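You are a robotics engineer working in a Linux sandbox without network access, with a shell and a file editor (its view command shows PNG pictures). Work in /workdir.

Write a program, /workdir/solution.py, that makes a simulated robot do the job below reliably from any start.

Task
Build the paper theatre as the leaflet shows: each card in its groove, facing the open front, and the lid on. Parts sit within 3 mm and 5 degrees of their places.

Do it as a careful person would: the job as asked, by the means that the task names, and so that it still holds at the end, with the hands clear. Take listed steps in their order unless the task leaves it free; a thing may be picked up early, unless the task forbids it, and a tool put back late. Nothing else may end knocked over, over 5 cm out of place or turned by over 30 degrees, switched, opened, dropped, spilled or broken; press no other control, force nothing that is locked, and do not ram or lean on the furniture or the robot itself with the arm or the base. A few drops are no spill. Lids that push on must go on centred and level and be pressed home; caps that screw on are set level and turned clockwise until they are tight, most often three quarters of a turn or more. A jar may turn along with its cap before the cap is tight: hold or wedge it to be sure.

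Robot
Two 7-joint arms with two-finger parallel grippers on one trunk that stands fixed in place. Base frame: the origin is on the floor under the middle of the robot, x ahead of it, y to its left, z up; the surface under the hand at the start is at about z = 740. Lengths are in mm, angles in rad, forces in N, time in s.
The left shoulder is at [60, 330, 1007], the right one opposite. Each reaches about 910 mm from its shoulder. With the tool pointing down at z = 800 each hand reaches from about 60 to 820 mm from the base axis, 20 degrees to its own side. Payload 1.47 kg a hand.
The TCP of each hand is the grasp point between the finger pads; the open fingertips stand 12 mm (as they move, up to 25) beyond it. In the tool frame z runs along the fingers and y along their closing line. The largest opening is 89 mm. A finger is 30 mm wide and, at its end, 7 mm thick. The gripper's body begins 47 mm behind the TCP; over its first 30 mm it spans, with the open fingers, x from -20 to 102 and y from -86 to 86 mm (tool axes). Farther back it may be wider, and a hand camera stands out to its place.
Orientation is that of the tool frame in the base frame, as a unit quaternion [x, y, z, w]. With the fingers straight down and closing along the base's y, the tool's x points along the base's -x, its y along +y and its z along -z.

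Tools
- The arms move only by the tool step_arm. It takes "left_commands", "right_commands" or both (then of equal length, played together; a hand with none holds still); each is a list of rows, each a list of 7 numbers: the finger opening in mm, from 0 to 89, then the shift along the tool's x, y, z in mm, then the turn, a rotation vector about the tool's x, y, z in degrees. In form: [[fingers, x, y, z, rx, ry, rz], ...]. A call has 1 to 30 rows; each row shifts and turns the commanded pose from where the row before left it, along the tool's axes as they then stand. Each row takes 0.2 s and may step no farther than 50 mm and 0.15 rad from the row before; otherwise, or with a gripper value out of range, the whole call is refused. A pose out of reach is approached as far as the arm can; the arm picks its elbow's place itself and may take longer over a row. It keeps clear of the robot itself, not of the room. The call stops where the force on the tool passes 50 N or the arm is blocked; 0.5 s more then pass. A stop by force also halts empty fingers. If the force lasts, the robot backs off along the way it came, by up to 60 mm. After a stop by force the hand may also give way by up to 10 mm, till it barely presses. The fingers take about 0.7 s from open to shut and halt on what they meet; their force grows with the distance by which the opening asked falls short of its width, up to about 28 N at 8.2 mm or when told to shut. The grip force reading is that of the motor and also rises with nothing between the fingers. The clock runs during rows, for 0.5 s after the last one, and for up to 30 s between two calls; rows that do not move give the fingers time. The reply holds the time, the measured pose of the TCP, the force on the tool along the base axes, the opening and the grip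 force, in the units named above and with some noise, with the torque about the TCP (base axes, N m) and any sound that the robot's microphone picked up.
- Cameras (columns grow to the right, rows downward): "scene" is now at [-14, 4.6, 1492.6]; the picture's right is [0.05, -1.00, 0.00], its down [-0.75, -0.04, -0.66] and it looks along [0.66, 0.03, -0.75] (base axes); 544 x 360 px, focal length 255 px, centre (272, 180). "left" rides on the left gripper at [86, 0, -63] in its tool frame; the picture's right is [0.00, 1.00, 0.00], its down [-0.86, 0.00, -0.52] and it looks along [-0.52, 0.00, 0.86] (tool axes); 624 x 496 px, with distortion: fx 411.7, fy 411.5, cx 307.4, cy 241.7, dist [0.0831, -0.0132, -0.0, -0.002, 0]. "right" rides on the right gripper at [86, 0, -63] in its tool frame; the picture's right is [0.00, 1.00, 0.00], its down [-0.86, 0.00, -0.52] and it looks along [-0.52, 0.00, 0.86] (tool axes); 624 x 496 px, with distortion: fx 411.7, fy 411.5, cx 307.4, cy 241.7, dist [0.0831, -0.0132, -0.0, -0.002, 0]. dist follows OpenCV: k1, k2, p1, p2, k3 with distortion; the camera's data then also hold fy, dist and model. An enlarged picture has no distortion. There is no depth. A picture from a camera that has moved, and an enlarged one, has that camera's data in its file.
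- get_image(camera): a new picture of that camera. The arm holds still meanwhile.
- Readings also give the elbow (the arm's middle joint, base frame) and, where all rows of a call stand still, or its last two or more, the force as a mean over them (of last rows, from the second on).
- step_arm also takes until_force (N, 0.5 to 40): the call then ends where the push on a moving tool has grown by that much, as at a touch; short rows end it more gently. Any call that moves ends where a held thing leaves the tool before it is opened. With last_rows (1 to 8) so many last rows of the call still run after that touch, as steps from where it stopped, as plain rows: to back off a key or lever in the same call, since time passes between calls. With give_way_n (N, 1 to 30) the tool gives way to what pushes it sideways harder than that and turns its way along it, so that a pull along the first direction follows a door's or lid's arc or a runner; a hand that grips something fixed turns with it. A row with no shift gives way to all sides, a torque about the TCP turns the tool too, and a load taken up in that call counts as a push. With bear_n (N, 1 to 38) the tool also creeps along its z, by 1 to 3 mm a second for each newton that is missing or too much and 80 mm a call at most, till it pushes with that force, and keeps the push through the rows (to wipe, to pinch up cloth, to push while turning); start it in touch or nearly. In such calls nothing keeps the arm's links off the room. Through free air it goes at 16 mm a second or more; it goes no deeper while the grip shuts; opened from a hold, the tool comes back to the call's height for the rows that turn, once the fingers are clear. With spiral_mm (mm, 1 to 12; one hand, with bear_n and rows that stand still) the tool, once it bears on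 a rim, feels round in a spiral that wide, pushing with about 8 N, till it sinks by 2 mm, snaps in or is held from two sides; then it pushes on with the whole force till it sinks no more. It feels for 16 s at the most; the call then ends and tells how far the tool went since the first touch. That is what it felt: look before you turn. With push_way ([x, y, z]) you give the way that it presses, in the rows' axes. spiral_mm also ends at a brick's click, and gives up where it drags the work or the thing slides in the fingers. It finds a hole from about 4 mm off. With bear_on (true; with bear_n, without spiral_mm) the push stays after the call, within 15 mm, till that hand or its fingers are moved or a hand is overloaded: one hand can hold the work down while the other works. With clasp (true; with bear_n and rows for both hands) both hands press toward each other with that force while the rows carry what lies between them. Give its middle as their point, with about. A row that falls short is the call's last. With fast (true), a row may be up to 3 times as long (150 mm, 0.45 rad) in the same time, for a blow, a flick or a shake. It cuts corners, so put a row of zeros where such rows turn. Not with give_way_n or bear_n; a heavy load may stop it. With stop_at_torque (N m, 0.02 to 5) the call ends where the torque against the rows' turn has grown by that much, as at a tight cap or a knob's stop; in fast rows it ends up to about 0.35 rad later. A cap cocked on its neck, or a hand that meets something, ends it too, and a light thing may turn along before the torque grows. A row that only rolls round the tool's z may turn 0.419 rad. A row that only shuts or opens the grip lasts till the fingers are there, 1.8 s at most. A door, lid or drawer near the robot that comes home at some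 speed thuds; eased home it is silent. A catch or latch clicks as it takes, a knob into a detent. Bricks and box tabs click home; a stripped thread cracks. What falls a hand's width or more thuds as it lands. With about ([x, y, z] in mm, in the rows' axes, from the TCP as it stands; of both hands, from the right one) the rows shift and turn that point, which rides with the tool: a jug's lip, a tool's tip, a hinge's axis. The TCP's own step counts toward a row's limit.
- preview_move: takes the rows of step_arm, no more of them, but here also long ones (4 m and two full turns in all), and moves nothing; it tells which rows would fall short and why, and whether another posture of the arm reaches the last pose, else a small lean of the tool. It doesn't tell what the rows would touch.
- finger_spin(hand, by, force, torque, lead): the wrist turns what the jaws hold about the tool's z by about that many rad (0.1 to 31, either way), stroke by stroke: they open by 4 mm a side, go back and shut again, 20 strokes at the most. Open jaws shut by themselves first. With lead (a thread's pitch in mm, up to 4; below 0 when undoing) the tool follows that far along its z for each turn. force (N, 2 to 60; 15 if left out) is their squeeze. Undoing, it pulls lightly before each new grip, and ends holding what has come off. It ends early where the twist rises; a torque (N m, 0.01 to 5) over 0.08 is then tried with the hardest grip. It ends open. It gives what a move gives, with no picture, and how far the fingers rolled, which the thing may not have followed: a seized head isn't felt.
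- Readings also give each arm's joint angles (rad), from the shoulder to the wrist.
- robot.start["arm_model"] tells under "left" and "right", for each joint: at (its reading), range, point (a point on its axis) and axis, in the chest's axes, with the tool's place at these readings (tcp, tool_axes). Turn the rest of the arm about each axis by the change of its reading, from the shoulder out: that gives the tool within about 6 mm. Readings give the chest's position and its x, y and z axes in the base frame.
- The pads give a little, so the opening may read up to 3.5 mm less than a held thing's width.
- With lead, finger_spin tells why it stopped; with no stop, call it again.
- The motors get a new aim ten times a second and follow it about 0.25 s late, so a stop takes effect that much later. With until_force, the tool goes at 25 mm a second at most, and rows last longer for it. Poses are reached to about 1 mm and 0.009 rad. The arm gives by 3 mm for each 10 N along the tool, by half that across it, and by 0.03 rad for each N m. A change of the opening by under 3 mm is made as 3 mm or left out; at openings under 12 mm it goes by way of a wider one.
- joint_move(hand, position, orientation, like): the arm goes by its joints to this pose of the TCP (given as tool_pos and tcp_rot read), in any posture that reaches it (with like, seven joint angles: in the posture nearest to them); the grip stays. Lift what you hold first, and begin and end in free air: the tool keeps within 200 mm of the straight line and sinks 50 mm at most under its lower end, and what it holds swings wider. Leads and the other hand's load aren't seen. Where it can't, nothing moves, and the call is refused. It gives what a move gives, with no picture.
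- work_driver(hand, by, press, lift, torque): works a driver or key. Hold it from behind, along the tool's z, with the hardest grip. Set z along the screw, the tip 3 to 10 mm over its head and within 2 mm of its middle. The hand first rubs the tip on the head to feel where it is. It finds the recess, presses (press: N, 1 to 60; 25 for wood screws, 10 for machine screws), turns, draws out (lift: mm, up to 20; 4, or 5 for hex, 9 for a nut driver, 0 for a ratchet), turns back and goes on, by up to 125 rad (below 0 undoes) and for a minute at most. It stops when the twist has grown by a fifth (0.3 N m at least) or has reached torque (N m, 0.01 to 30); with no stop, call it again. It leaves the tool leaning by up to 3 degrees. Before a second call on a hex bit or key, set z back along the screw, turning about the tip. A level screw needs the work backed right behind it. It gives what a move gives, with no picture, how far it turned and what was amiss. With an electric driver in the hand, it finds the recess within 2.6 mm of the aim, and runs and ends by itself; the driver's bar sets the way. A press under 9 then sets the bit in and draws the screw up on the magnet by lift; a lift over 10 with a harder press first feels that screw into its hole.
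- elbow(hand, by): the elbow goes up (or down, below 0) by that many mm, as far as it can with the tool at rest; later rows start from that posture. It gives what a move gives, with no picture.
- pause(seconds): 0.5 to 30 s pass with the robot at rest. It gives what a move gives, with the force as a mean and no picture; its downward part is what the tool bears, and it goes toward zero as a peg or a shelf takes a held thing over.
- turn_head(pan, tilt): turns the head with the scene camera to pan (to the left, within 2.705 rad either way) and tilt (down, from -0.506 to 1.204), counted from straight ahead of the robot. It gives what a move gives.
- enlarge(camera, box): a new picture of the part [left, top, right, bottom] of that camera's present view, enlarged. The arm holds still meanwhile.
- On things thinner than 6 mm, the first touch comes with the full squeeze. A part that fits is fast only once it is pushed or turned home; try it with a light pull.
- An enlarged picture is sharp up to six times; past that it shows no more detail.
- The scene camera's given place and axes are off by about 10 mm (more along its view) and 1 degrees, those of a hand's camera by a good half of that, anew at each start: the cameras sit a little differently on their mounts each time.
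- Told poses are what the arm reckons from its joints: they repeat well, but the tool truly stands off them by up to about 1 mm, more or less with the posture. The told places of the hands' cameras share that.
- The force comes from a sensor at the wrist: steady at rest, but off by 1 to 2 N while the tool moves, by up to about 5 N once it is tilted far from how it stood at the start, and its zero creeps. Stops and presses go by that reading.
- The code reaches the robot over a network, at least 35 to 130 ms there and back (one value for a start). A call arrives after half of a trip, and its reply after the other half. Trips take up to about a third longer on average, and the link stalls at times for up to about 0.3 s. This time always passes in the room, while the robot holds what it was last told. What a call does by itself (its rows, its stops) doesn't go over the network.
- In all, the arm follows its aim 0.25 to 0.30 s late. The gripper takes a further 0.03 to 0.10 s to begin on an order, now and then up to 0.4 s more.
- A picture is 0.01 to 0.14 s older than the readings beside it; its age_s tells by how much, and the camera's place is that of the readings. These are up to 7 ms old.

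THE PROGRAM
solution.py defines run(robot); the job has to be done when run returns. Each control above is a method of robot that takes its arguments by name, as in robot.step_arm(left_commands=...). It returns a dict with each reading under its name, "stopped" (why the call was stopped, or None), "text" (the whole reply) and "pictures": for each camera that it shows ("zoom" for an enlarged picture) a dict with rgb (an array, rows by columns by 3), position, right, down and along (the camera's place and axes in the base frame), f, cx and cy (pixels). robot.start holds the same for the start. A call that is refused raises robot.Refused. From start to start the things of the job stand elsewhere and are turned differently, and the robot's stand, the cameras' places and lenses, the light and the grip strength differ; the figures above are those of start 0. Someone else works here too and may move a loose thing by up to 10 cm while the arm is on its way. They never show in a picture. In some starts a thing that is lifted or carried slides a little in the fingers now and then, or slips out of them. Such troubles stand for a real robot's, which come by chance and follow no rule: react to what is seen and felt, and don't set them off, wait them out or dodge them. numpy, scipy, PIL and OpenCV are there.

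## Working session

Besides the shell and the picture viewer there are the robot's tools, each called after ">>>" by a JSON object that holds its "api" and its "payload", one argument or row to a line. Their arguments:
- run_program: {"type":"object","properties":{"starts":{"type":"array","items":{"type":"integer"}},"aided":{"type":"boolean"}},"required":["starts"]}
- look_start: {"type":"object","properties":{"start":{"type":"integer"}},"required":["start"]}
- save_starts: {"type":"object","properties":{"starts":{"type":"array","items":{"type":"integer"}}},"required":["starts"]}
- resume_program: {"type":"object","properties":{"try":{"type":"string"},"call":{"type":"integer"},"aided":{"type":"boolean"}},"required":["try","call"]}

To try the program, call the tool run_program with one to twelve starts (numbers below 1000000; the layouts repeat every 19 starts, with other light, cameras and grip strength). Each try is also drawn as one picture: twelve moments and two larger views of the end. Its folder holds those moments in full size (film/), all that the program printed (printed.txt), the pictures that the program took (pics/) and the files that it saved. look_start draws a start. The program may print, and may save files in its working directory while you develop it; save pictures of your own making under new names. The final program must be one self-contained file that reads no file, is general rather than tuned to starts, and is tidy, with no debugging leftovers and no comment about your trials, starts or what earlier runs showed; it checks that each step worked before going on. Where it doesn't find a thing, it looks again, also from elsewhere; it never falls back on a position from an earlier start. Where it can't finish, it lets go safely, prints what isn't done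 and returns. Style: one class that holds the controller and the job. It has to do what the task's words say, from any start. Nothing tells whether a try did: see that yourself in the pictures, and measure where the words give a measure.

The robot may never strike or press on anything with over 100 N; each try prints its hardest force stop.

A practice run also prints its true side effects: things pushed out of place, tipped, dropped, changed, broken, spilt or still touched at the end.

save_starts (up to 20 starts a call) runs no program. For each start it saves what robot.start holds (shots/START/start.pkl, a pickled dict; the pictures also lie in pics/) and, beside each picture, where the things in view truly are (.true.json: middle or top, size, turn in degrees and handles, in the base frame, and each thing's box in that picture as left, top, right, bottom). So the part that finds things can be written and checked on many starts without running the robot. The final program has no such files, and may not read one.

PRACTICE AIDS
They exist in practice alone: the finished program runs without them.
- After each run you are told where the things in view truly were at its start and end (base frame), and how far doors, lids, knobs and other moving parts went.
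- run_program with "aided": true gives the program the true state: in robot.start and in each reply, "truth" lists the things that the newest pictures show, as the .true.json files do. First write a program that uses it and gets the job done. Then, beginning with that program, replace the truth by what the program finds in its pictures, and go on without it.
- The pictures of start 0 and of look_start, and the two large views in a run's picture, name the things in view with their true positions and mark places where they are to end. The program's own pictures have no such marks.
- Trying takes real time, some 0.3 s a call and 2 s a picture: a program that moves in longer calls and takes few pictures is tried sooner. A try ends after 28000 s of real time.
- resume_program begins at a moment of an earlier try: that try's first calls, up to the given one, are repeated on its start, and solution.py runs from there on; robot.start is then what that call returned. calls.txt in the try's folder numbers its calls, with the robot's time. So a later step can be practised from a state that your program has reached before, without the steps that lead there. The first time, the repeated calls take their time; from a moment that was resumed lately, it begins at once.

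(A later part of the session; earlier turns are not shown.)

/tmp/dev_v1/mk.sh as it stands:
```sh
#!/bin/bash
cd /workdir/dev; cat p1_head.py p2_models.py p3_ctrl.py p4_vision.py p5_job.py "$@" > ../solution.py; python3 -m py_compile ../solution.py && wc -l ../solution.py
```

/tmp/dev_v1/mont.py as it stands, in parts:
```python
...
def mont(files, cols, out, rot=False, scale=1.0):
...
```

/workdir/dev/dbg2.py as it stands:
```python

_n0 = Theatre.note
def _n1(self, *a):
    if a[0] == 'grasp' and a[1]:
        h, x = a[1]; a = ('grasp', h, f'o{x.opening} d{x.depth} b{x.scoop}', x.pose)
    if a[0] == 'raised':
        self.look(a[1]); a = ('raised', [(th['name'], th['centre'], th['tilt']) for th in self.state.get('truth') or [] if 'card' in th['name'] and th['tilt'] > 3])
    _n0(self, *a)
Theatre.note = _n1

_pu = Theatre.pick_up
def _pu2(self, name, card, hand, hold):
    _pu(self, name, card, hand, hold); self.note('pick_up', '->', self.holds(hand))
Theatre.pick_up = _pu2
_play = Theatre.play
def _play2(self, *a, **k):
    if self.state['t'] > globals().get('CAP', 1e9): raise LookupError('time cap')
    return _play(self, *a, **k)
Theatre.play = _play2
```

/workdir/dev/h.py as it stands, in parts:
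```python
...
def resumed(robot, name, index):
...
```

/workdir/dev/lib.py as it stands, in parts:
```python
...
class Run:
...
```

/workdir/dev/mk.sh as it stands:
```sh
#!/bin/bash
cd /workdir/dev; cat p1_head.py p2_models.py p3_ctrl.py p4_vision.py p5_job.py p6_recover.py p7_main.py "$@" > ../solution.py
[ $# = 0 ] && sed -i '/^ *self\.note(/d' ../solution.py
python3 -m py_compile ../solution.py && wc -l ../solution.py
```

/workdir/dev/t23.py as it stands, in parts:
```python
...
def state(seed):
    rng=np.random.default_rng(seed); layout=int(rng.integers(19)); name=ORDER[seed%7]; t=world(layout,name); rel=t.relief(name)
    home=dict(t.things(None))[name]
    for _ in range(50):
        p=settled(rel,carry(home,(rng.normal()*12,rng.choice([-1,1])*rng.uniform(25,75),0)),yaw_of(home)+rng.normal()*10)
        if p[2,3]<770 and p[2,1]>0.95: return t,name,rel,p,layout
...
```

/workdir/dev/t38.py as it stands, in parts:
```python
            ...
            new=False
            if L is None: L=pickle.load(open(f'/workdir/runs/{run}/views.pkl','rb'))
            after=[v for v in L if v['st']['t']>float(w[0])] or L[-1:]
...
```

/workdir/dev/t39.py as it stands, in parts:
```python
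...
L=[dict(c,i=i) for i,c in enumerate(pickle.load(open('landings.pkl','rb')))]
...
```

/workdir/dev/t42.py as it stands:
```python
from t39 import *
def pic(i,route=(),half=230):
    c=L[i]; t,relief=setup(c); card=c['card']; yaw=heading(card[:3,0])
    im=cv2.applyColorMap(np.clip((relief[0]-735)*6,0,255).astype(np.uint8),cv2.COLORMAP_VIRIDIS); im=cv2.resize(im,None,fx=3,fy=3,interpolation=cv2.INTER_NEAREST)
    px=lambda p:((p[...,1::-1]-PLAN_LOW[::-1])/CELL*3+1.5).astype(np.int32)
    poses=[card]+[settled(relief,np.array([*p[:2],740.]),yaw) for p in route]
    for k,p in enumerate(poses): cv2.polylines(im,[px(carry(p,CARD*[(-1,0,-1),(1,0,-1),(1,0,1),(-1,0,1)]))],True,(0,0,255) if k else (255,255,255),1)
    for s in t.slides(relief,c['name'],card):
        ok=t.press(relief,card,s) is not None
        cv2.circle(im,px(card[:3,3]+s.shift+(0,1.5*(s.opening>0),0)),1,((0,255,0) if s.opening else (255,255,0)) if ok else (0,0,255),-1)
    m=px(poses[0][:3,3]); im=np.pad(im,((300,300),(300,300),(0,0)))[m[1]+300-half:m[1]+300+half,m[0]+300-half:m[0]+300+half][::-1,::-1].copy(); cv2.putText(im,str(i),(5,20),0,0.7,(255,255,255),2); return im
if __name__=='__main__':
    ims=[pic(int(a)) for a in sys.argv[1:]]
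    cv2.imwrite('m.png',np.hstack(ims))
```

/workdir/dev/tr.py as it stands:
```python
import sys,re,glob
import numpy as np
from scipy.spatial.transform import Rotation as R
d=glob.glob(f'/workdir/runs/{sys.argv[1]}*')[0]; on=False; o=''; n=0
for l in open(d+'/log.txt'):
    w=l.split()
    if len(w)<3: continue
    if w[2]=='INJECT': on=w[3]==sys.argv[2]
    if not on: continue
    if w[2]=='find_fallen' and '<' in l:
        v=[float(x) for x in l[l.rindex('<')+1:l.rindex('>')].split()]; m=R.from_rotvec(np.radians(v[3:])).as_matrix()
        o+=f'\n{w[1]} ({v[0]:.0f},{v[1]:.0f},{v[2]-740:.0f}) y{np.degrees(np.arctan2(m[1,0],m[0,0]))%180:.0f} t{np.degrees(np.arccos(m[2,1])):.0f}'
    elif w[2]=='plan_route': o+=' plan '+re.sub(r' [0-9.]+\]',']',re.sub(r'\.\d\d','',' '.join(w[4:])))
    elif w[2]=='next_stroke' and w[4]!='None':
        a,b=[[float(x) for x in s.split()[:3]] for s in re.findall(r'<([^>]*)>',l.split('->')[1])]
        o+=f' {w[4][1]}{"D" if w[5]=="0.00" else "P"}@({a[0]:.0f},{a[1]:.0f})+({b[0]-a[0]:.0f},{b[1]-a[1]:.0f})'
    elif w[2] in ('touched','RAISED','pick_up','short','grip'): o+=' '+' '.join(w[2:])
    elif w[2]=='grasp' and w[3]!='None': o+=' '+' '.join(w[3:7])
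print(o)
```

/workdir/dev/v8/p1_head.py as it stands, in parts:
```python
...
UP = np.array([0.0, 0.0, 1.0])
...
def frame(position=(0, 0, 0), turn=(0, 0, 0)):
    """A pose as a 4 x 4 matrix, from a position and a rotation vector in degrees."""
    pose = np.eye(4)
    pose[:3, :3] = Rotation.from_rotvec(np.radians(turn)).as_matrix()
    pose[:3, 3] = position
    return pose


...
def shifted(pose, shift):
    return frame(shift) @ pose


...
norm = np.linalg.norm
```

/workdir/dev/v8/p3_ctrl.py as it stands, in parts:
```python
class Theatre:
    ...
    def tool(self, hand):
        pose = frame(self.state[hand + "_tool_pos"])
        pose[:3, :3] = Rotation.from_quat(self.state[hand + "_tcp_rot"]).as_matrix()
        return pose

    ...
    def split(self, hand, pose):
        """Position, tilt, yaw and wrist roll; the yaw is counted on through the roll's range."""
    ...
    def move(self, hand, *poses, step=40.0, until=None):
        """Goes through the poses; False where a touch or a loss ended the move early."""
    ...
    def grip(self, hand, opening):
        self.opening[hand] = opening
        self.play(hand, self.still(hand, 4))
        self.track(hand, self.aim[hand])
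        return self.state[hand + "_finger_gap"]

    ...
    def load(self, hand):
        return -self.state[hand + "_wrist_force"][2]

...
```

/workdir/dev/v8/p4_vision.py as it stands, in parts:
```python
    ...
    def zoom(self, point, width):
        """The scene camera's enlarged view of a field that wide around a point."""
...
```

```bash
cd /workdir/dev; ./sm.sh 080; python3 tr.py 080_start348 sky | cut -c1-300 | tail -8
```

```text
080_start344:
  #76 mountain 6/12: (511,269,4) plan4 D D D D D ld14s+ H seated.
  #235 cottage 6/12: (535,-46,25) rd14s+ H seated.
  #314 fence 9/11: (460,95,117) ld20.0p+ seated. (554,199,1) plan7 D D D D D D D D ld14s+ H seated. on:1.00
080_start346:
  #61 sky 4/13: (651,-231,57) rd20.0p+ seated.
  #164 orchard 5/14: (441,372,5) plan4 D D D D D ld14s+ H seated.
  #316 arch 3/14: (662,320,7) plan7 D plan7 D plan2 D D D D D plan5 D D D plan4 D D D plan2 D plan2 D D ld10s+ H H seated. on:1.00
080_start347: (750,456,49) ld20.0p+ seated.
  #145 cottage 7/14: (595,-144,27) rd14s+ H seated.
  #206 orchard 11/15: (435,162,0) plan4 D D D D D D D ld14s+ H H seated.
  #402 arch 5/16: (696,268,15) ld14s+ H seated. on:1.00
080_start348:
  #59 sky 6/13: (583,-174,16) plan1 D plan0 rd7s- (587,-183,16) plan0 rd7s- (587,-183,15) plan0 plan0 plan1 D plan0 rd7s- (586,-193,16) plan0 plan0 plan1 D ld10s+ [#216 the sky card was not made out in the hand] [#223 the sky card slipped out of the fingers] ld14s- (368,280,11) ld14s- (369,274,11) ld14s- (361,266,11) ld14s- (366,251,16) ld14s- (367,241,16) ld14s- (375,233,18) ld14s- (378,226,18) ld14s- (381,221,19) ld14s- (384,215,19) ld14s- (379,207,19) ld14s- (378,203,19) ld14s- (379,197,19) ld14s- (382,192,21) ld14s- (384,191,28) ld14s+ H [#633 the sky card was not handed over] [#652 the sky card was not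 handed over] [#671 the sky card was not handed over] [#690 the sky card was not handed over] [#709 the sky card was not handed over]
080_start349:
  #58 sky 7/13: (595,-147,24) rd14s+ H H seated.
  #183 orchard 9/14: (434,222,1) plan4 D D D D D D D ld14s+ seated.
  #365 arch 4/15: (685,265,7) plan6 D D D D D D D D D D D d? D ld14s+ H seated. on:1.00
080_start352:
  #97 pine 13/14: (412,60,62) ld20.0p+ H seated.
  #176 orchard 6/13: (447,267,1) plan4 D D D D D ld14s+ seated.
  #325 arch 14/14: on:1.00
080_start354:
  #94 pine 15/15:
  #142 fence 7/11: (564,42,13) rd14s+ H seated.
  #212 arch 4/15: (659,382,7) plan6 D plan6 D D D plan5 D D D D D ld14s+ seated. on:1.00
080_start355:
  #115 cottage 4/14: (595,-287,17) plan4 D D D D rd14s+ H seated.
  #239 orchard 7/13: (453,246,1) plan3 D plan4 D D D D D D D D ld14s+ seated.
  #418 fence 8/13: (507,-30,43) rd20.0p+ H H seated. on:1.00
080_start356:
  #76 mountain 8/10: (515,78,44) ld20.0p+ H H seated.
  #184 orchard 6/13: (493,244,0) plan4 D D D D ld14s+ H seated.
  #309 fence 5/13: (616,-176,13) plan1 D D D plan4 D D plan4 D plan4 D D plan5 D plan0 plan0 plan0 plan0
080_start357:
  #113 cottage 6/14: (552,-233,28) ld8p+ H H seated.
  #184 orchard 9/12: (502,231,7) plan4 D D plan3 d? D plan3 d? D !#299 plan4 D d? D plan4 d? D plan4 d? D plan4 D D D D ld10s+ H H seated.
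  #520 fence 10/12: (418,-12,83) rd20.0p+ H H seated. on:1.00
080_start358:
  #89 sky 12/13: (486,55,121) ld20.0p+ seated.
  #166 pine 10/15: (479,193,4) plan1 D D D D D plan1 D D plan2 D D plan2 D D plan2 D D plan1 D plan2 D plan4 D plan4 D D D D D D D ld10s+ H H seated.
  #605 fence 3/11: (621,-123,19) ld10s+ H seated. on:1.00
080_start359:
  #62 sky 10/13: (516,-4,50) rd20.0p- (516,-4,50) rd20.0p+ H seated.
  #169 cottage 10/12: (426,0,104) rd14s+ H seated.
  #230 orchard 4/14: (438,344,5) plan4 D D D plan3 D D D plan1 D ld10s+ H H seated. lid?1.00,1.00 on:1.00
#342 (378,226,18) y18 t7 left o18 d14 b90.0 pick_up -> False
#368 (381,221,19) y17 t7 left o18 d14 b90.0 pick_up -> False
#412 (384,215,19) y18 t7 left o18 d14 b90.0 pick_up -> False
#454 (379,207,19) y17 t7 left o18 d14 b90.0 pick_up -> False
#490 (378,203,19) y13 t7 left o18 d14 b90.0 pick_up -> False
#526 (379,197,19) y13 t7 left o18 d14 b90.0 short 17.00 pick_up -> False
#564 (382,192,21) y14 t5 left o18 d14 b90.0 pick_up -> False
#598 (384,191,28) y17 t0 left o18 d14 b120.0 short -0.94 grip left 0.00 -> 7.60 pick_up -> True grip right 0.00 -> 1.60 grip left 30.00 -> 30.00 RAISED hand_over the sky card was not handed over RAISED hand_over the sky card was not handed over RAISED hand_over the sky card was not handed over RAISE
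```

View /workdir/runs/080_start348/film.png

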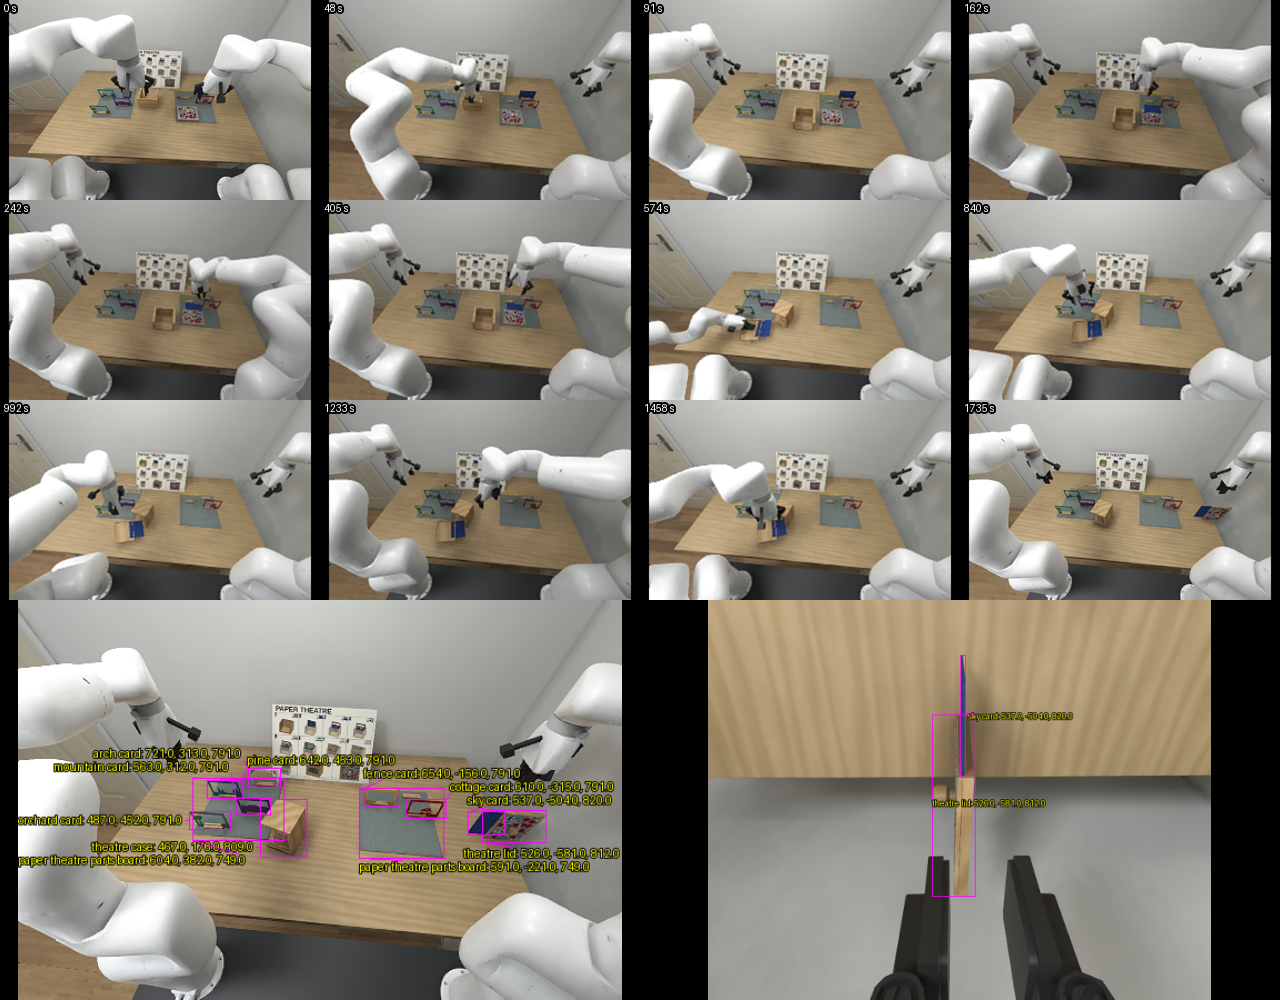

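```bash
cd /workdir/dev; cat > st2.py <<'E'
import sys,re,glob
import numpy as np
from scipy.spatial.transform import Rotation as R
rows=[]
for d in sorted(sum([glob.glob(f'/workdir/runs/{a}_*') for a in sys.argv[1:]],[])):
    card=None; cur=None
    for l in open(d+'/log.txt'):
        w=l.split()
        if len(w)<4: continue
        if w[2]=='find_fallen' and '<' in l:
            v=np.array([float(x) for x in l[l.rindex('<')+1:l.rindex('>')].split()]); m=R.from_rotvec(np.radians(v[3:])).as_matrix()
            new=dict(p=v[:3],tilt=np.degrees(np.arccos(m[2,1])),yaw=np.degrees(np.arctan2(m[1,0],m[0,0])),name=w[3])
            if cur and 'F' in cur:
                s=cur['s']; got=(new['p']-card['p'])[:2]; L=np.linalg.norm(s)
                rows.append((cur['k'],card['name'][:4],round(card['tilt']),round(card['p'][2]-740),round(L),round(got@s/L),round(abs(np.cross(s/L,got))),round((new['yaw']-card['yaw']+90)%180-90),cur['F'],cur.get('stop',''),d[-3:]+w[1]))
            card=new; cur=None
        elif w[2]=='next_stroke' and w[4]!='None':
            a,b=[np.array([float(x) for x in s.split()[:3]]) for s in re.findall(r'<([^>]*)>',l.split('->')[1])]
            cur=dict(k='D' if w[5]=='0.00' else 'P',s=(b-a)[:2])
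        elif w[2]=='touched' and cur: cur['t']=1
        elif w[0]=='STOP' and cur and 't' in cur: cur['stop']='STOP'
        elif w[2]=='dragged' and cur: cur['F']=[round(float(x)) for x in l[l.index('[')+1:l.index(']')].split()]
for k in 'DP':
    r=[x for x in rows if x[0]==k]; good=[x for x in r if x[5]>0.7*x[4]-5]
    print(k,len(good),'of',len(r))
    for x in sorted(r,key=lambda x:(x[2],x[4])):
        if x not in good or (k=='D' and x[2]>2) or x[9]: print('  ',*x, '' if x in good else 'BAD')
E
python3 st2.py 080 2>/dev/null; grep -A40 "INJECT fence" ../runs/080_start358/log.txt | grep -v -E "locate|refined|search_views" | cut -c1-230 | head -30
```

```text
D 29 of 59
   D pine 0 0 120 75 10 -5 [1, 0, 4]  358#485 BAD
   D orch 0 1 120 19 70 -1 [5, 1, 11]  359#353 BAD
   D arch 1 3 54 30 3 -7 [3, -1, 8]  349#500 BAD
   D arch 1 2 78 43 4 1 [0, 0, 3] STOP 349#528 BAD
   D arch 1 3 90 63 4 0 [0, 0, 1] STOP 346#541 
   D arch 1 2 114 59 1 3 [4, 0, 7]  349#444 BAD
   D arch 1 3 114 57 3 -1 [4, 0, 8]  349#483 BAD
   D sky 3 15 12 9 0 0 [0, 0, 2]  348#163 
   D arch 3 5 12 0 0 1 [-1, -3, 5]  349#431 BAD
   D pine 3 4 36 2 0 0 [1, -3, 7]  358#239 BAD
   D sky 3 16 48 40 1 1 [-1, -2, 3]  348#200 
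   D pine 3 4 48 1 0 0 [2, -2, 6]  358#214 BAD
   D pine 3 3 48 18 3 3 [-1, -2, 5]  358#227 BAD
   D pine 3 4 54 1 0 0 [2, -4, 8]  358#202 BAD
   D orch 3 5 108 0 0 0 [0, 0, 0]  357#344 BAD
   D orch 3 5 114 0 1 0 [0, 0, 0]  357#376 BAD
   D orch 3 5 114 4 0 0 [1, 0, 0]  357#410 BAD
   D orch 3 4 120 18 5 -4 [-2, 0, 10] STOP 359#305 BAD
   D arch 4 6 12 0 0 0 [2, -2, 4]  346#423 BAD
   D arch 4 4 24 0 1 0 [2, -2, 5]  346#448 BAD
   D arch 4 6 24 0 0 0 [1, -2, 4]  346#461 BAD
   D pine 4 4 24 14 0 2 [-1, -3, 7]  358#269 
   D arch 4 6 30 2 1 0 [0, -5, 9]  346#397 BAD
   D arch 4 5 30 27 2 1 [-2, -3, 8]  346#410 
   D pine 4 4 36 1 0 0 [2, -1, 5]  358#252 BAD
   D orch 4 6 84 2 1 -1 [0, 1, 2] STOP 357#307 BAD
   D orch 4 6 114 0 0 0 [0, 0, 0]  357#251 BAD
   D orch 4 6 120 1 1 0 [0, 0, 0]  357#283 BAD
   D pine 4 5 120 0 0 0 [0, 0, 0]  358#420 BAD
   D cott 9 17 72 18 4 0 [2, -1, 5]  355#153 BAD
   D cott 10 17 54 0 0 0 [0, 0, 0]  355#165 BAD
   D cott 10 17 54 14 4 1 [2, -2, 5]  355#177 BAD
   D fenc 11 13 12 23 93 -9 [-3, -1, 6]  356#359 
   D fenc 11 13 18 0 0 0 [-2, -1, 5]  356#334 BAD
   D sky 11 16 48 2 4 0 [1, -3, 4]  348#97 BAD
   D fenc 12 14 18 5 0 0 [-1, -2, 6]  356#347 BAD
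P 81 of 86
   P orch 0 0 41 -2 51 -1 [1, -2, 4]  347#259 BAD
   P orch 0 1 107 87 25 0 [1, 1, 2] STOP 355#367 
   P arch 0 2 125 44 5 3 [0, 0, 8] STOP 349#514 BAD
   P orch 1 1 119 76 24 -1 [0, 0, 2] STOP 349#268 BAD
   P orch 1 2 125 79 26 -1 [1, -1, 3] STOP 349#294 BAD
   P orch 2 4 35 17 1 0 [-1, -1, 9] STOP 359#291 BAD
   P pine 4 5 23 16 2 0 [0, 0, 1] STOP 358#326 
   P pine 4 5 29 19 3 -1 [-1, 1, 7] STOP 358#351 
1605.1 #605 INJECT fence 3/11 [573.70 -58.60 971.40]
1609.5 #608 seated fence [0.92 0.05] <-0.01 -33.04 53.48 -0.01 0.08 0.02>
1609.5 #608 card_is_seated fence -> False
1625.5 #618 find_fallen fence -> <621.03 -122.79 759.05 70.65 68.05 67.34>
1625.5 #618   true [623.00 -123.00 759.00] -92.00 90 found [621.03 -122.79 759.05] 87.77 0.52
1630.4 #620 grasp left o18 d10 b120.0 <68.22 15.16 0.00 25.07 -87.44 25.07>
   STOP #624 step_arm: stopped in row 14 (left hand): the force on the tool changed by as much as  F [-3.3, -0.4, -1.4] [-1.0, 1.0, -0.8] T [-0.34, -0.17, 0.37] [-0.16, -0.15, -0.01] gap 16.7 88.7
1641.8 #625 short 1.77
1643.4 #627 raised [[fence card [622.00 -126.00 759.00] 90]]
1645.0 #628 grip left 0.00 -> 5.10
1654.9 #631 lifted 1.70
1657.9 #632 pick_up -> True
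1667.3 #636 faces fence [[-0.25 [180 0 0]] [-0.50 [0 0 180]] [1.00 [0 0 0]] [-0.25 [0 180 0]]]
1667.3 #636 read_faces -> <0.97 -0.01 75.79 -0.98 -90.48 0.25>
1667.3 #636 hand over 0 [89.51 179.08 90.49 0.92]
1683.8 #642 grip right 0.00 -> 1.40
1683.8 #642 both [0.90 0.20 -2.00] [-3.90 1.00 0.10]
1685.3 #643 grip left 30.00 -> 29.90
1693.5 #645 hand_over -> <0.00 -0.00 50.00 180.00 -0.00 -0.00>
1695.7 #648 sight fence [0.93 0.83] <-1.32 -33.13 180.80 -0.03 3.92 -0.19> <-3.32 1.55 47.55 179.99 0.11 0.08> <447.82 51.63 739.67 -0.10 -0.12 -90.05>
1698.0 #651 sight fence [0.91 0.82] <1.64 -32.25 156.03 0.02 3.87 -0.23> <-3.48 1.32 47.57 -179.93 -0.18 -0.06> <448.17 51.88 739.84 -0.05 -0.12 -90.05>
1709.3 #655 grip right 20.00 -> 20.10
1715.5 #657 seated fence [0.94 0.81] <-0.00 -33.07 57.28 -0.06 -0.42 0.03>
1715.5 #657 card_is_seated fence -> True
```

```bash
cd /workdir/dev; cat ../runs/080_start358/printed.txt | head; grep -c SOUND ../runs/080_start358/log.txt; ls ../runs/080_start358/pics | tail -30 | tr '\n' ' '; sed -n 618,633p ../runs/080_start358/calls.txt; cat mont.py; grep -h " both " ../runs/080_*/log.txt | cut -d' ' -f4- | sort | awk '{printf "%s; ",$0}' | cut -c1-2500
```

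```text
Trying again, as the sky slipped out of the fingers.
Trying again, as the pine slipped out of the fingers.
Trying again, as the fence slipped out of the fingers.
The theatre is built.
0
709_zoom.json 709_zoom.png 710_right.json 710_right.png 716_zoom.json 716_zoom.png 718_left.json 718_left.png 724_zoom.json 724_zoom.png 725_left.json 725_left.png 727_zoom.json 727_zoom.png 728_left.json 728_left.png 734_zoom.json 734_zoom.png 736_right.json 736_right.png 742_zoom.json 742_zoom.png 743_right.json 743_right.png 745_zoom.json 745_zoom.png 746_right.json 746_right.png 753_right.json 753_right.png 618 1625.5 s get_image
619 1630.4 s step_arm
620 1630.4 s preview_move
621 1636.2 s step_arm
622 1636.2 s get_image
623 1637.5 s step_arm
624 1640.8 s step_arm
625 1641.8 s pause
626 1643.4 s step_arm
627 1643.4 s get_image
628 1645.0 s step_arm
629 1646.8 s step_arm
630 1653.4 s step_arm
631 1654.9 s step_arm
632 1657.9 s step_arm
633 1661.5 s step_arm
import sys, cv2, numpy as np
def mont(files, cols, out, rot=False, scale=1.0):
    ims=[cv2.imread(f) if isinstance(f,str) else f for f in files]
    if rot: ims=[i[::-1,::-1] for i in ims]
    h=max(i.shape[0] for i in ims); w=max(i.shape[1] for i in ims)
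    ims=[cv2.copyMakeBorder(i,0,h-i.shape[0],0,w-i.shape[1],cv2.BORDER_CONSTANT) for i in ims]
    while len(ims)%cols: ims.append(ims[0]*0)
    m=np.vstack([np.hstack(ims[i:i+cols]) for i in range(0,len(ims),cols)])
    if scale!=1: m=cv2.resize(m,None,fx=scale,fy=scale,interpolation=cv2.INTER_AREA if scale<1 else cv2.INTER_CUBIC)
    cv2.imwrite(out,m)
if __name__=='__main__':
    a=sys.argv[1:]
    rot='-r' in a
    if rot: a.remove('-r')
    sc=1.0
    if '-s' in a:
        i=a.index('-s'); sc=float(a[i+1]); del a[i:i+2]
    mont(a[1:],int(a[0]),'/workdir/dev/m.png',rot,sc)
[-0.20 -0.40 0.30] [0.50 1.50 0.10]; [-0.50 2.90 1.20] [-0.20 -0.40 -0.60]; [-0.70 -0.90 -0.20] [-0.50 1.80 1.00]; [-0.80 -0.30 0.90] [0.80 0.10 0.00]; [-0.90 2.30 0.80] [0.80 -0.90 0.60]; [-1.00 3.20 0.70] [0.00 -0.40 -0.40]; [-1.10 -1.90 -0.50] [3.30 1.00 0.60]; [-1.30 -1.60 1.80] [1.00 0.30 0.10]; [-1.40 -1.40 6.40] [0.70 0.10 -0.50]; [-1.50 -0.80 1.10] [2.90 0.90 -1.30]; [-1.50 -1.40 1.70] [2.90 1.00 -1.80]; [-1.80 -0.20 -1.80] [-0.70 1.20 -0.70]; [-1.80 0.10 -2.00] [-1.10 0.90 -0.60]; [-1.80 0.60 0.10] [-0.60 -0.10 -0.20]; [-2.40 -0.50 1.90] [2.90 -0.10 -1.80]; [-2.40 -1.10 1.20] [2.30 0.40 0.30]; [-2.70 -0.60 1.20] [3.80 1.80 0.00]; [-2.70 -1.20 1.50] [2.30 -0.10 0.00]; [0.00 -0.80 -0.30] [-1.90 1.30 1.00]; [0.00 0.10 0.10] [-1.70 0.40 0.50]; [0.10 0.00 0.20] [-1.70 2.60 0.90]; [0.10 0.70 0.80] [-2.00 0.10 -0.70]; [0.20 -0.20 -0.30] [-1.30 1.30 1.30]; [0.20 -0.30 -0.30] [-1.80 1.70 1.30]; [0.30 -1.20 -0.20] [0.80 0.40 0.80]; [0.40 0.70 0.30] [-2.50 -0.40 -0.70]; [0.50 2.20 0.70] [0.30 0.10 -0.40]; [0.60 -0.30 0.10] [-0.30 2.10 -0.10]; [0.90 0.20 -2.00] [-3.90 1.00 0.10]; [1.10 -0.30 -0.30] [-2.70 1.80 1.30]; [1.20 -0.70 1.10] [-1.20 0.20 0.40]; [1.30 1.90 0.50] [-1.10 -0.20 0.20]; [2.10 -1.50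 0.90] [-2.70 0.50 0.50]; [2.70 -1.40 -0.90] [-0.90 0.40 0.90]; [3.40 -1.50 -1.50] [-2.00 0.60 1.10]; 
```

```bash
cd /workdir/dev; cat > t44.py <<'E'
from lib import *
import sys
r=Run(sys.argv[1]); t0,t1=map(float,sys.argv[2:4])
ids=[i for i,l in enumerate(r.log) if t0<=l['st']['t']<=t1]; print([(i,r.log[i]['hand'],r.log[i]['st']['t']) for i in ids])
mont([cv2.imdecode(r.log[i]['pic']['rgb'],1)[:,:,::-1].copy() for i in ids],int(sys.argv[4]),'m.png',scale=float(sys.argv[5]))
E
python3 t44.py 080_start358 1620 1668 3 0.75
```

```text
[(177, 'right', 1621.2), (178, 'right', 1625.5), (179, 'left', 1636.2), (180, 'left', 1643.4), (181, 'scene', 1661.5), (182, 'scene', 1667.3)]
```

View /workdir/dev/m.png

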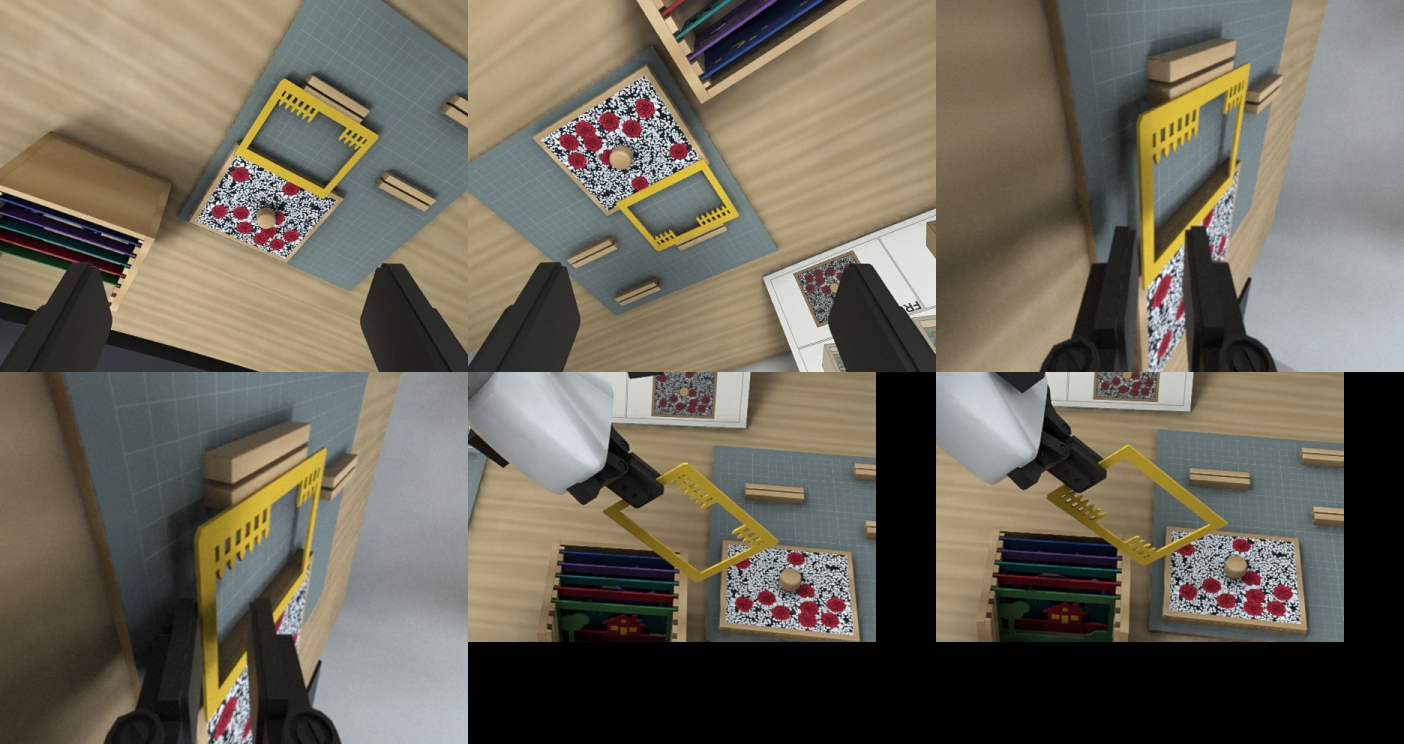

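```bash
cd /workdir/dev; cat > ../solution.py <<'E'
def run(robot):
    robot.pause(seconds=0.5)
E
python3 - <<'E'
import glob,re,numpy as np,collections
from scipy.spatial.transform import Rotation as R
C=collections.Counter()
for f in sorted(glob.glob('/workdir/runs/0[4-8]*/log.txt')):
    last=None
    for l in open(f):
        w=l.split()
        if len(w)>6 and w[2]=='grasp' and '<' in l and w[6]!='b0':
            v=[float(x) for x in l[l.rindex('<')+1:l.rindex('>')].split()]; m=R.from_rotvec(np.radians(v[3:])).as_matrix()
            last=(round(np.degrees(np.arcsin(abs(m[1,2])))),w[5],w[6])
            if '080_start358' in f: print(w[1],last)
        elif len(w)>4 and w[2]=='pick_up' and last:
            if w[-1]=='True': C[last]+=1
            last=None
print(sorted(C.items()))
E
```

```text
#511 (27, 'd10', 'b90.0')
#620 (32, 'd10', 'b120.0')
[((12, 'd14', 'b120.0'), 2), ((12, 'd14', 'b90.0'), 5), ((22, 'd10', 'b90.0'), 1), ((22, 'd14', 'b90.0'), 1), ((27, 'd10', 'b120.0'), 5), ((27, 'd10', 'b90.0'), 8), ((27, 'd14', 'b120.0'), 11), ((27, 'd14', 'b90.0'), 14), ((27, 'd5', 'b120.0'), 1), ((27, 'd5', 'b90.0'), 1), ((27, 'd7', 'b90.0'), 1), ((28, 'd10', 'b120.0'), 1), ((32, 'd10', 'b120.0'), 11), ((32, 'd10', 'b90.0'), 1), ((32, 'd14', 'b120.0'), 6), ((37, 'd10', 'b120.0'), 5), ((37, 'd10', 'b90.0'), 5), ((37, 'd14', 'b120.0'), 1), ((37, 'd14', 'b90.0'), 2), ((38, 'd10', 'b120.0'), 1), ((42, 'd10', 'b120.0'), 4), ((42, 'd10', 'b90.0'), 1), ((42, 'd14', 'b120.0'), 3), ((42, 'd3', 'b120.0'), 1), ((42, 'd3', 'b90.0'), 2), ((43, 'd3', 'b90.0'), 1), ((47, 'd10', 'b120.0'), 2), ((47, 'd10', 'b90.0'), 2), ((47, 'd14', 'b120.0'), 1)]
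```

>>> {"api": "resume_program", "payload": {
  "try": "080_start358",
  "call": 632
}}

```text
start 358: the program ran to its end; ended at 1659 s after 1 calls; force stops 0; side effects: theatre fence broken; theatre fence is still touched; picture: runs/081_start358/film.png
truly, at the start (base frame, mm): theatre case middle [649.0, 115.0, 791.0], turned 148.0 degrees; sky card middle [719.0, -261.0, 791.0], turned -92.0 degrees; mountain card middle [566.0, 311.0, 791.0], turned -91.0 degrees; pine card middle [648.0, 450.0, 791.0], turned -91.0 degrees; cottage card middle [624.0, -263.0, 791.0], turned -92.0 degrees; orchard card middle [493.0, 452.0, 791.0], turned -91.0 degrees; fence card middle [673.0, -124.0, 791.0], turned -92.0 degrees; arch card middle [724.0, 309.0, 791.0], turned -91.0 degrees; theatre lid middle [529.0, -130.0, 763.0], turned -92.0 degrees; paper theatre parts board middle [608.0, 380.0, 749.0], turned -91.0 degrees
truly, at the end (base frame, mm): theatre case middle [449.0, 51.0, 791.0], turned -90.0 degrees; sky card middle [491.0, 52.0, 797.0], turned -90.0 degrees; mountain card middle [476.0, 51.0, 797.0], turned -90.0 degrees; pine card middle [461.0, 51.0, 797.0], turned -90.0 degrees; cottage card middle [447.0, 52.0, 797.0], turned -90.0 degrees; orchard card middle [431.0, 52.0, 797.0], turned -90.0 degrees; fence card middle [620.0, -146.0, 980.0], turned -93.0 degrees; arch card middle [722.0, 309.0, 791.0], turned -91.0 degrees; theatre lid middle [529.0, -131.0, 763.0], turned -92.0 degrees; paper theatre parts board middle [606.0, -187.0, 749.0], turned -92.0 degrees; paper theatre leaflet middle [890.0, 117.0, 873.0], turned -89.0 degrees
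```

>>> {"api": "resume_program", "payload": {
  "try": "080_start358",
  "call": 627
}}

```text
start 358: the program ran to its end; ended at 1644 s after 1 calls; force stops 0; side effects: none; picture: runs/082_start358/film.png
truly, at the start (base frame, mm): theatre case middle [649.0, 115.0, 791.0], turned 148.0 degrees; sky card middle [719.0, -261.0, 791.0], turned -92.0 degrees; mountain card middle [566.0, 311.0, 791.0], turned -91.0 degrees; pine card middle [648.0, 450.0, 791.0], turned -91.0 degrees; cottage card middle [624.0, -263.0, 791.0], turned -92.0 degrees; orchard card middle [493.0, 452.0, 791.0], turned -91.0 degrees; fence card middle [673.0, -124.0, 791.0], turned -92.0 degrees; arch card middle [724.0, 309.0, 791.0], turned -91.0 degrees; theatre lid middle [529.0, -130.0, 763.0], turned -92.0 degrees; paper theatre parts board middle [608.0, 380.0, 749.0], turned -91.0 degrees
truly, at the end (base frame, mm): theatre case middle [449.0, 51.0, 791.0], turned -90.0 degrees; sky card middle [491.0, 52.0, 797.0], turned -90.0 degrees; mountain card middle [476.0, 51.0, 797.0], turned -90.0 degrees; pine card middle [461.0, 51.0, 797.0], turned -90.0 degrees; cottage card middle [447.0, 52.0, 797.0], turned -90.0 degrees; orchard card middle [431.0, 52.0, 797.0], turned -90.0 degrees; fence card middle [622.0, -127.0, 759.0], turned -92.0 degrees; theatre lid middle [528.0, -130.0, 763.0], turned -92.0 degrees; paper theatre parts board middle [606.0, -187.0, 749.0], turned -92.0 degrees; paper theatre leaflet middle [890.0, 117.0, 873.0], turned -89.0 degrees; paper theatre parts board middle [608.0, 380.0, 749.0], turned -91.0 degrees
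```

```bash
cd /workdir/dev; cat > ../solution.py <<'E'
def run(robot):
    r=robot.step_arm(left_commands=[[0,0,0,0,0,0,0]]*4)
    print({k:v for k,v in r.items() if k.startswith('left') and 'joint' not in k})
    print(r['text'][-400:])
E
```

```text
(no output)
```

>>> {"api": "resume_program", "payload": {
  "try": "080_start358",
  "call": 627
}}

```text
start 358: the program ran to its end; ended at 1645 s after 1 calls; force stops 0; side effects: theatre fence is still touched; picture: runs/083_start358/film.png
truly, at the start (base frame, mm): theatre case middle [649.0, 115.0, 791.0], turned 148.0 degrees; sky card middle [719.0, -261.0, 791.0], turned -92.0 degrees; mountain card middle [566.0, 311.0, 791.0], turned -91.0 degrees; pine card middle [648.0, 450.0, 791.0], turned -91.0 degrees; cottage card middle [624.0, -263.0, 791.0], turned -92.0 degrees; orchard card middle [493.0, 452.0, 791.0], turned -91.0 degrees; fence card middle [673.0, -124.0, 791.0], turned -92.0 degrees; arch card middle [724.0, 309.0, 791.0], turned -91.0 degrees; theatre lid middle [529.0, -130.0, 763.0], turned -92.0 degrees; paper theatre parts board middle [608.0, 380.0, 749.0], turned -91.0 degrees
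truly, at the end (base frame, mm): theatre case middle [449.0, 51.0, 791.0], turned -90.0 degrees; sky card middle [491.0, 52.0, 797.0], turned -90.0 degrees; mountain card middle [476.0, 51.0, 797.0], turned -90.0 degrees; pine card middle [461.0, 51.0, 797.0], turned -90.0 degrees; cottage card middle [447.0, 52.0, 797.0], turned -90.0 degrees; orchard card middle [431.0, 52.0, 797.0], turned -90.0 degrees; fence card middle [621.0, -129.0, 761.0], turned -93.0 degrees; theatre lid middle [528.0, -130.0, 763.0], turned -92.0 degrees; paper theatre parts board middle [606.0, -187.0, 749.0], turned -92.0 degrees; paper theatre leaflet middle [890.0, 117.0, 873.0], turned -89.0 degrees; paper theatre parts board middle [608.0, 380.0, 749.0], turned -91.0 degrees
{'left_tool_pos': [626.1, -56.9, 775.4], 'left_tcp_rot': [0.873, -0.02, -0.012, 0.487], 'left_wrist_force': [-2.9, -0.5, -1.2], 'left_mean force': [-2.75, -0.23, -1.51], 'left_torque': [-0.45, -0.12, 0.33], 'left_finger_gap': 5.1, 'left_gripper_force': 26.5, 'left_elbow': [325.9, 292.8, 1135.0]}
, 0.94, -0.55]
right_torque: [-0.17, -0.15, -0.01]
right_finger_gap: 88.7
right_gripper_force: 0.0
right_joint angles: [-0.03, 0.098, -0.328, 1.749, 0.03, 1.297, -1.93]
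right_elbow: [138.1, -349.1, 1294.0]
left joints allow a turn about the tool's z of: [3.491, -3.665]
chest position: [0.1, -0.2, 1007.1]
chest axes: [[1.0, 0.0, 0.0], [0.0, 1.0, 0.0], [0.0, 0.0, 1.0]]
head pan, tilt: [0.098, 0.848]
```

```bash
cd /workdir/dev; cat > x26.py <<'E'
def _run(robot):
    t = resumed(robot, '080_start358', 180); h = 'left'; t.opening[h] = 18.0
    inward = t.tool(h)[:3, 2] * (1, 1, 0); inward /= norm(inward)
    print(t.grip(h, 0.0))
    t.move(h, shifted(t.aim[h], 9 * UP + 2 * inward), step=3); print(t.state['left_finger_gap'], t.state['left_wrist_force'])
    for i in range(N):
        t.move(h, shifted(t.aim[h], 12 * (UP + inward / 4)), step=3); t.zoom((620,-120,780),300); print(t.state['left_finger_gap'], t.state['left_wrist_force'], [(x['centre'], x['tilt']) for x in t.state.get('truth') or [] if 'fence' in x['name']])
N = 8
E
./mk.sh debug.py dbg2.py h.py x26.py
```

```text
1875 ../solution.py
```

>>> {"api": "resume_program", "payload": {
  "try": "080_start358",
  "call": 627,
  "aided": true
}}

```text
start 358: the program ran to its end; ended at 1664 s after 19 calls; force stops 0; side effects: theatre fence is still touched; picture: runs/084_start358/film.png
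truly, at the start (base frame, mm): theatre case middle [649.0, 115.0, 791.0], turned 148.0 degrees; sky card middle [719.0, -261.0, 791.0], turned -92.0 degrees; mountain card middle [566.0, 311.0, 791.0], turned -91.0 degrees; pine card middle [648.0, 450.0, 791.0], turned -91.0 degrees; cottage card middle [624.0, -263.0, 791.0], turned -92.0 degrees; orchard card middle [493.0, 452.0, 791.0], turned -91.0 degrees; fence card middle [673.0, -124.0, 791.0], turned -92.0 degrees; arch card middle [724.0, 309.0, 791.0], turned -91.0 degrees; theatre lid middle [529.0, -130.0, 763.0], turned -92.0 degrees; paper theatre parts board middle [608.0, 380.0, 749.0], turned -91.0 degrees
truly, at the end (base frame, mm): theatre case middle [449.0, 51.0, 791.0], turned -90.0 degrees; sky card middle [491.0, 52.0, 797.0], turned -90.0 degrees; mountain card middle [476.0, 51.0, 797.0], turned -90.0 degrees; pine card middle [461.0, 51.0, 797.0], turned -90.0 degrees; cottage card middle [447.0, 52.0, 797.0], turned -90.0 degrees; orchard card middle [431.0, 52.0, 797.0], turned -90.0 degrees; fence card middle [620.0, -145.0, 843.0], turned -94.0 degrees; arch card middle [722.0, 309.0, 791.0], turned -91.0 degrees; theatre lid middle [528.0, -132.0, 763.0], turned -92.0 degrees; paper theatre parts board middle [606.0, -187.0, 749.0], turned -92.0 degrees; paper theatre leaflet middle [890.0, 117.0, 873.0], turned -89.0 degrees
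5.1
4.8 [-2.8, 0.5, -0.9]
4.1 [-2.8, -0.6, -1.3] [([621.0, -132.0, 773.0], 89)]
2.7 [-2.6, 0.3, -0.3] [([621.0, -132.0, 780.0], 89)]
2.0 [-2.9, -0.8, -1.2] [([621.0, -133.0, 786.0], 89)]
1.7 [-2.7, 0.0, -2.4] [([621.0, -133.0, 794.0], 90)]
1.7 [-2.4, 0.0, -2.5] [([620.0, -136.0, 806.0], 90)]
1.7 [-2.5, -0.2, -2.3] [([621.0, -139.0, 819.0], 90)]
1.7 [-2.6, 0.1, -2.5] [([621.0, -142.0, 831.0], 90)]
1.7 [-2.8, -0.2, -2.5] [([620.0, -145.0, 843.0], 90)]
```

```bash
cd /workdir/dev; cat > t45.py <<'E'
from t42 import *
def state(run,call,edge=200.):
    d=glob.glob(f'/workdir/runs/{run}')[0]; V=pickle.load(open(d+'/views.pkl','rb'))
    for l in open(d+'/log.txt'):
        w=l.split()
        if len(w)>3 and w[2]=='find_fallen' and '<' in l and int(w[1][1:])<=call: last=l
    w=last.split(); p=[float(x) for x in last[last.rindex('<')+1:last.rindex('>')].split()]
    after=[v for v in V if v['st']['t']>float(w[0])] or V[-1:]
    L.append(dict(i=len(L),run=run,call=w[1],name=w[3],card=frame(p[:3],p[3:]),place=after[0]['place'],edge=edge)); return len(L)-1
if __name__=='__main__':
    ids=[state(f'080_start{a}',b) for a,b in [(356,500),(356,330),(357,245),(358,198),(346,392),(355,150)]]
    ims=[pic(i,half=215) for i in ids]; print([(i,L[i]['name'],L[i]['card'][:3,3].round()) for i in ids])
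    cv2.imwrite('m.png',np.vstack([np.hstack(ims[:3]),np.hstack(ims[3:])]))
E
OMP_NUM_THREADS=1 python3 t45.py
```

```text
[(132, 'fence', array([ 522., -103.,  741.])), (133, 'fence', array([ 616., -176.,  753.])), (134, 'orchard', array([449., 329., 746.])), (135, 'pine', array([479., 193., 744.])), (136, 'arch', array([464., 199., 746.])), (137, 'cottage', array([ 595., -287.,  757.]))]
```

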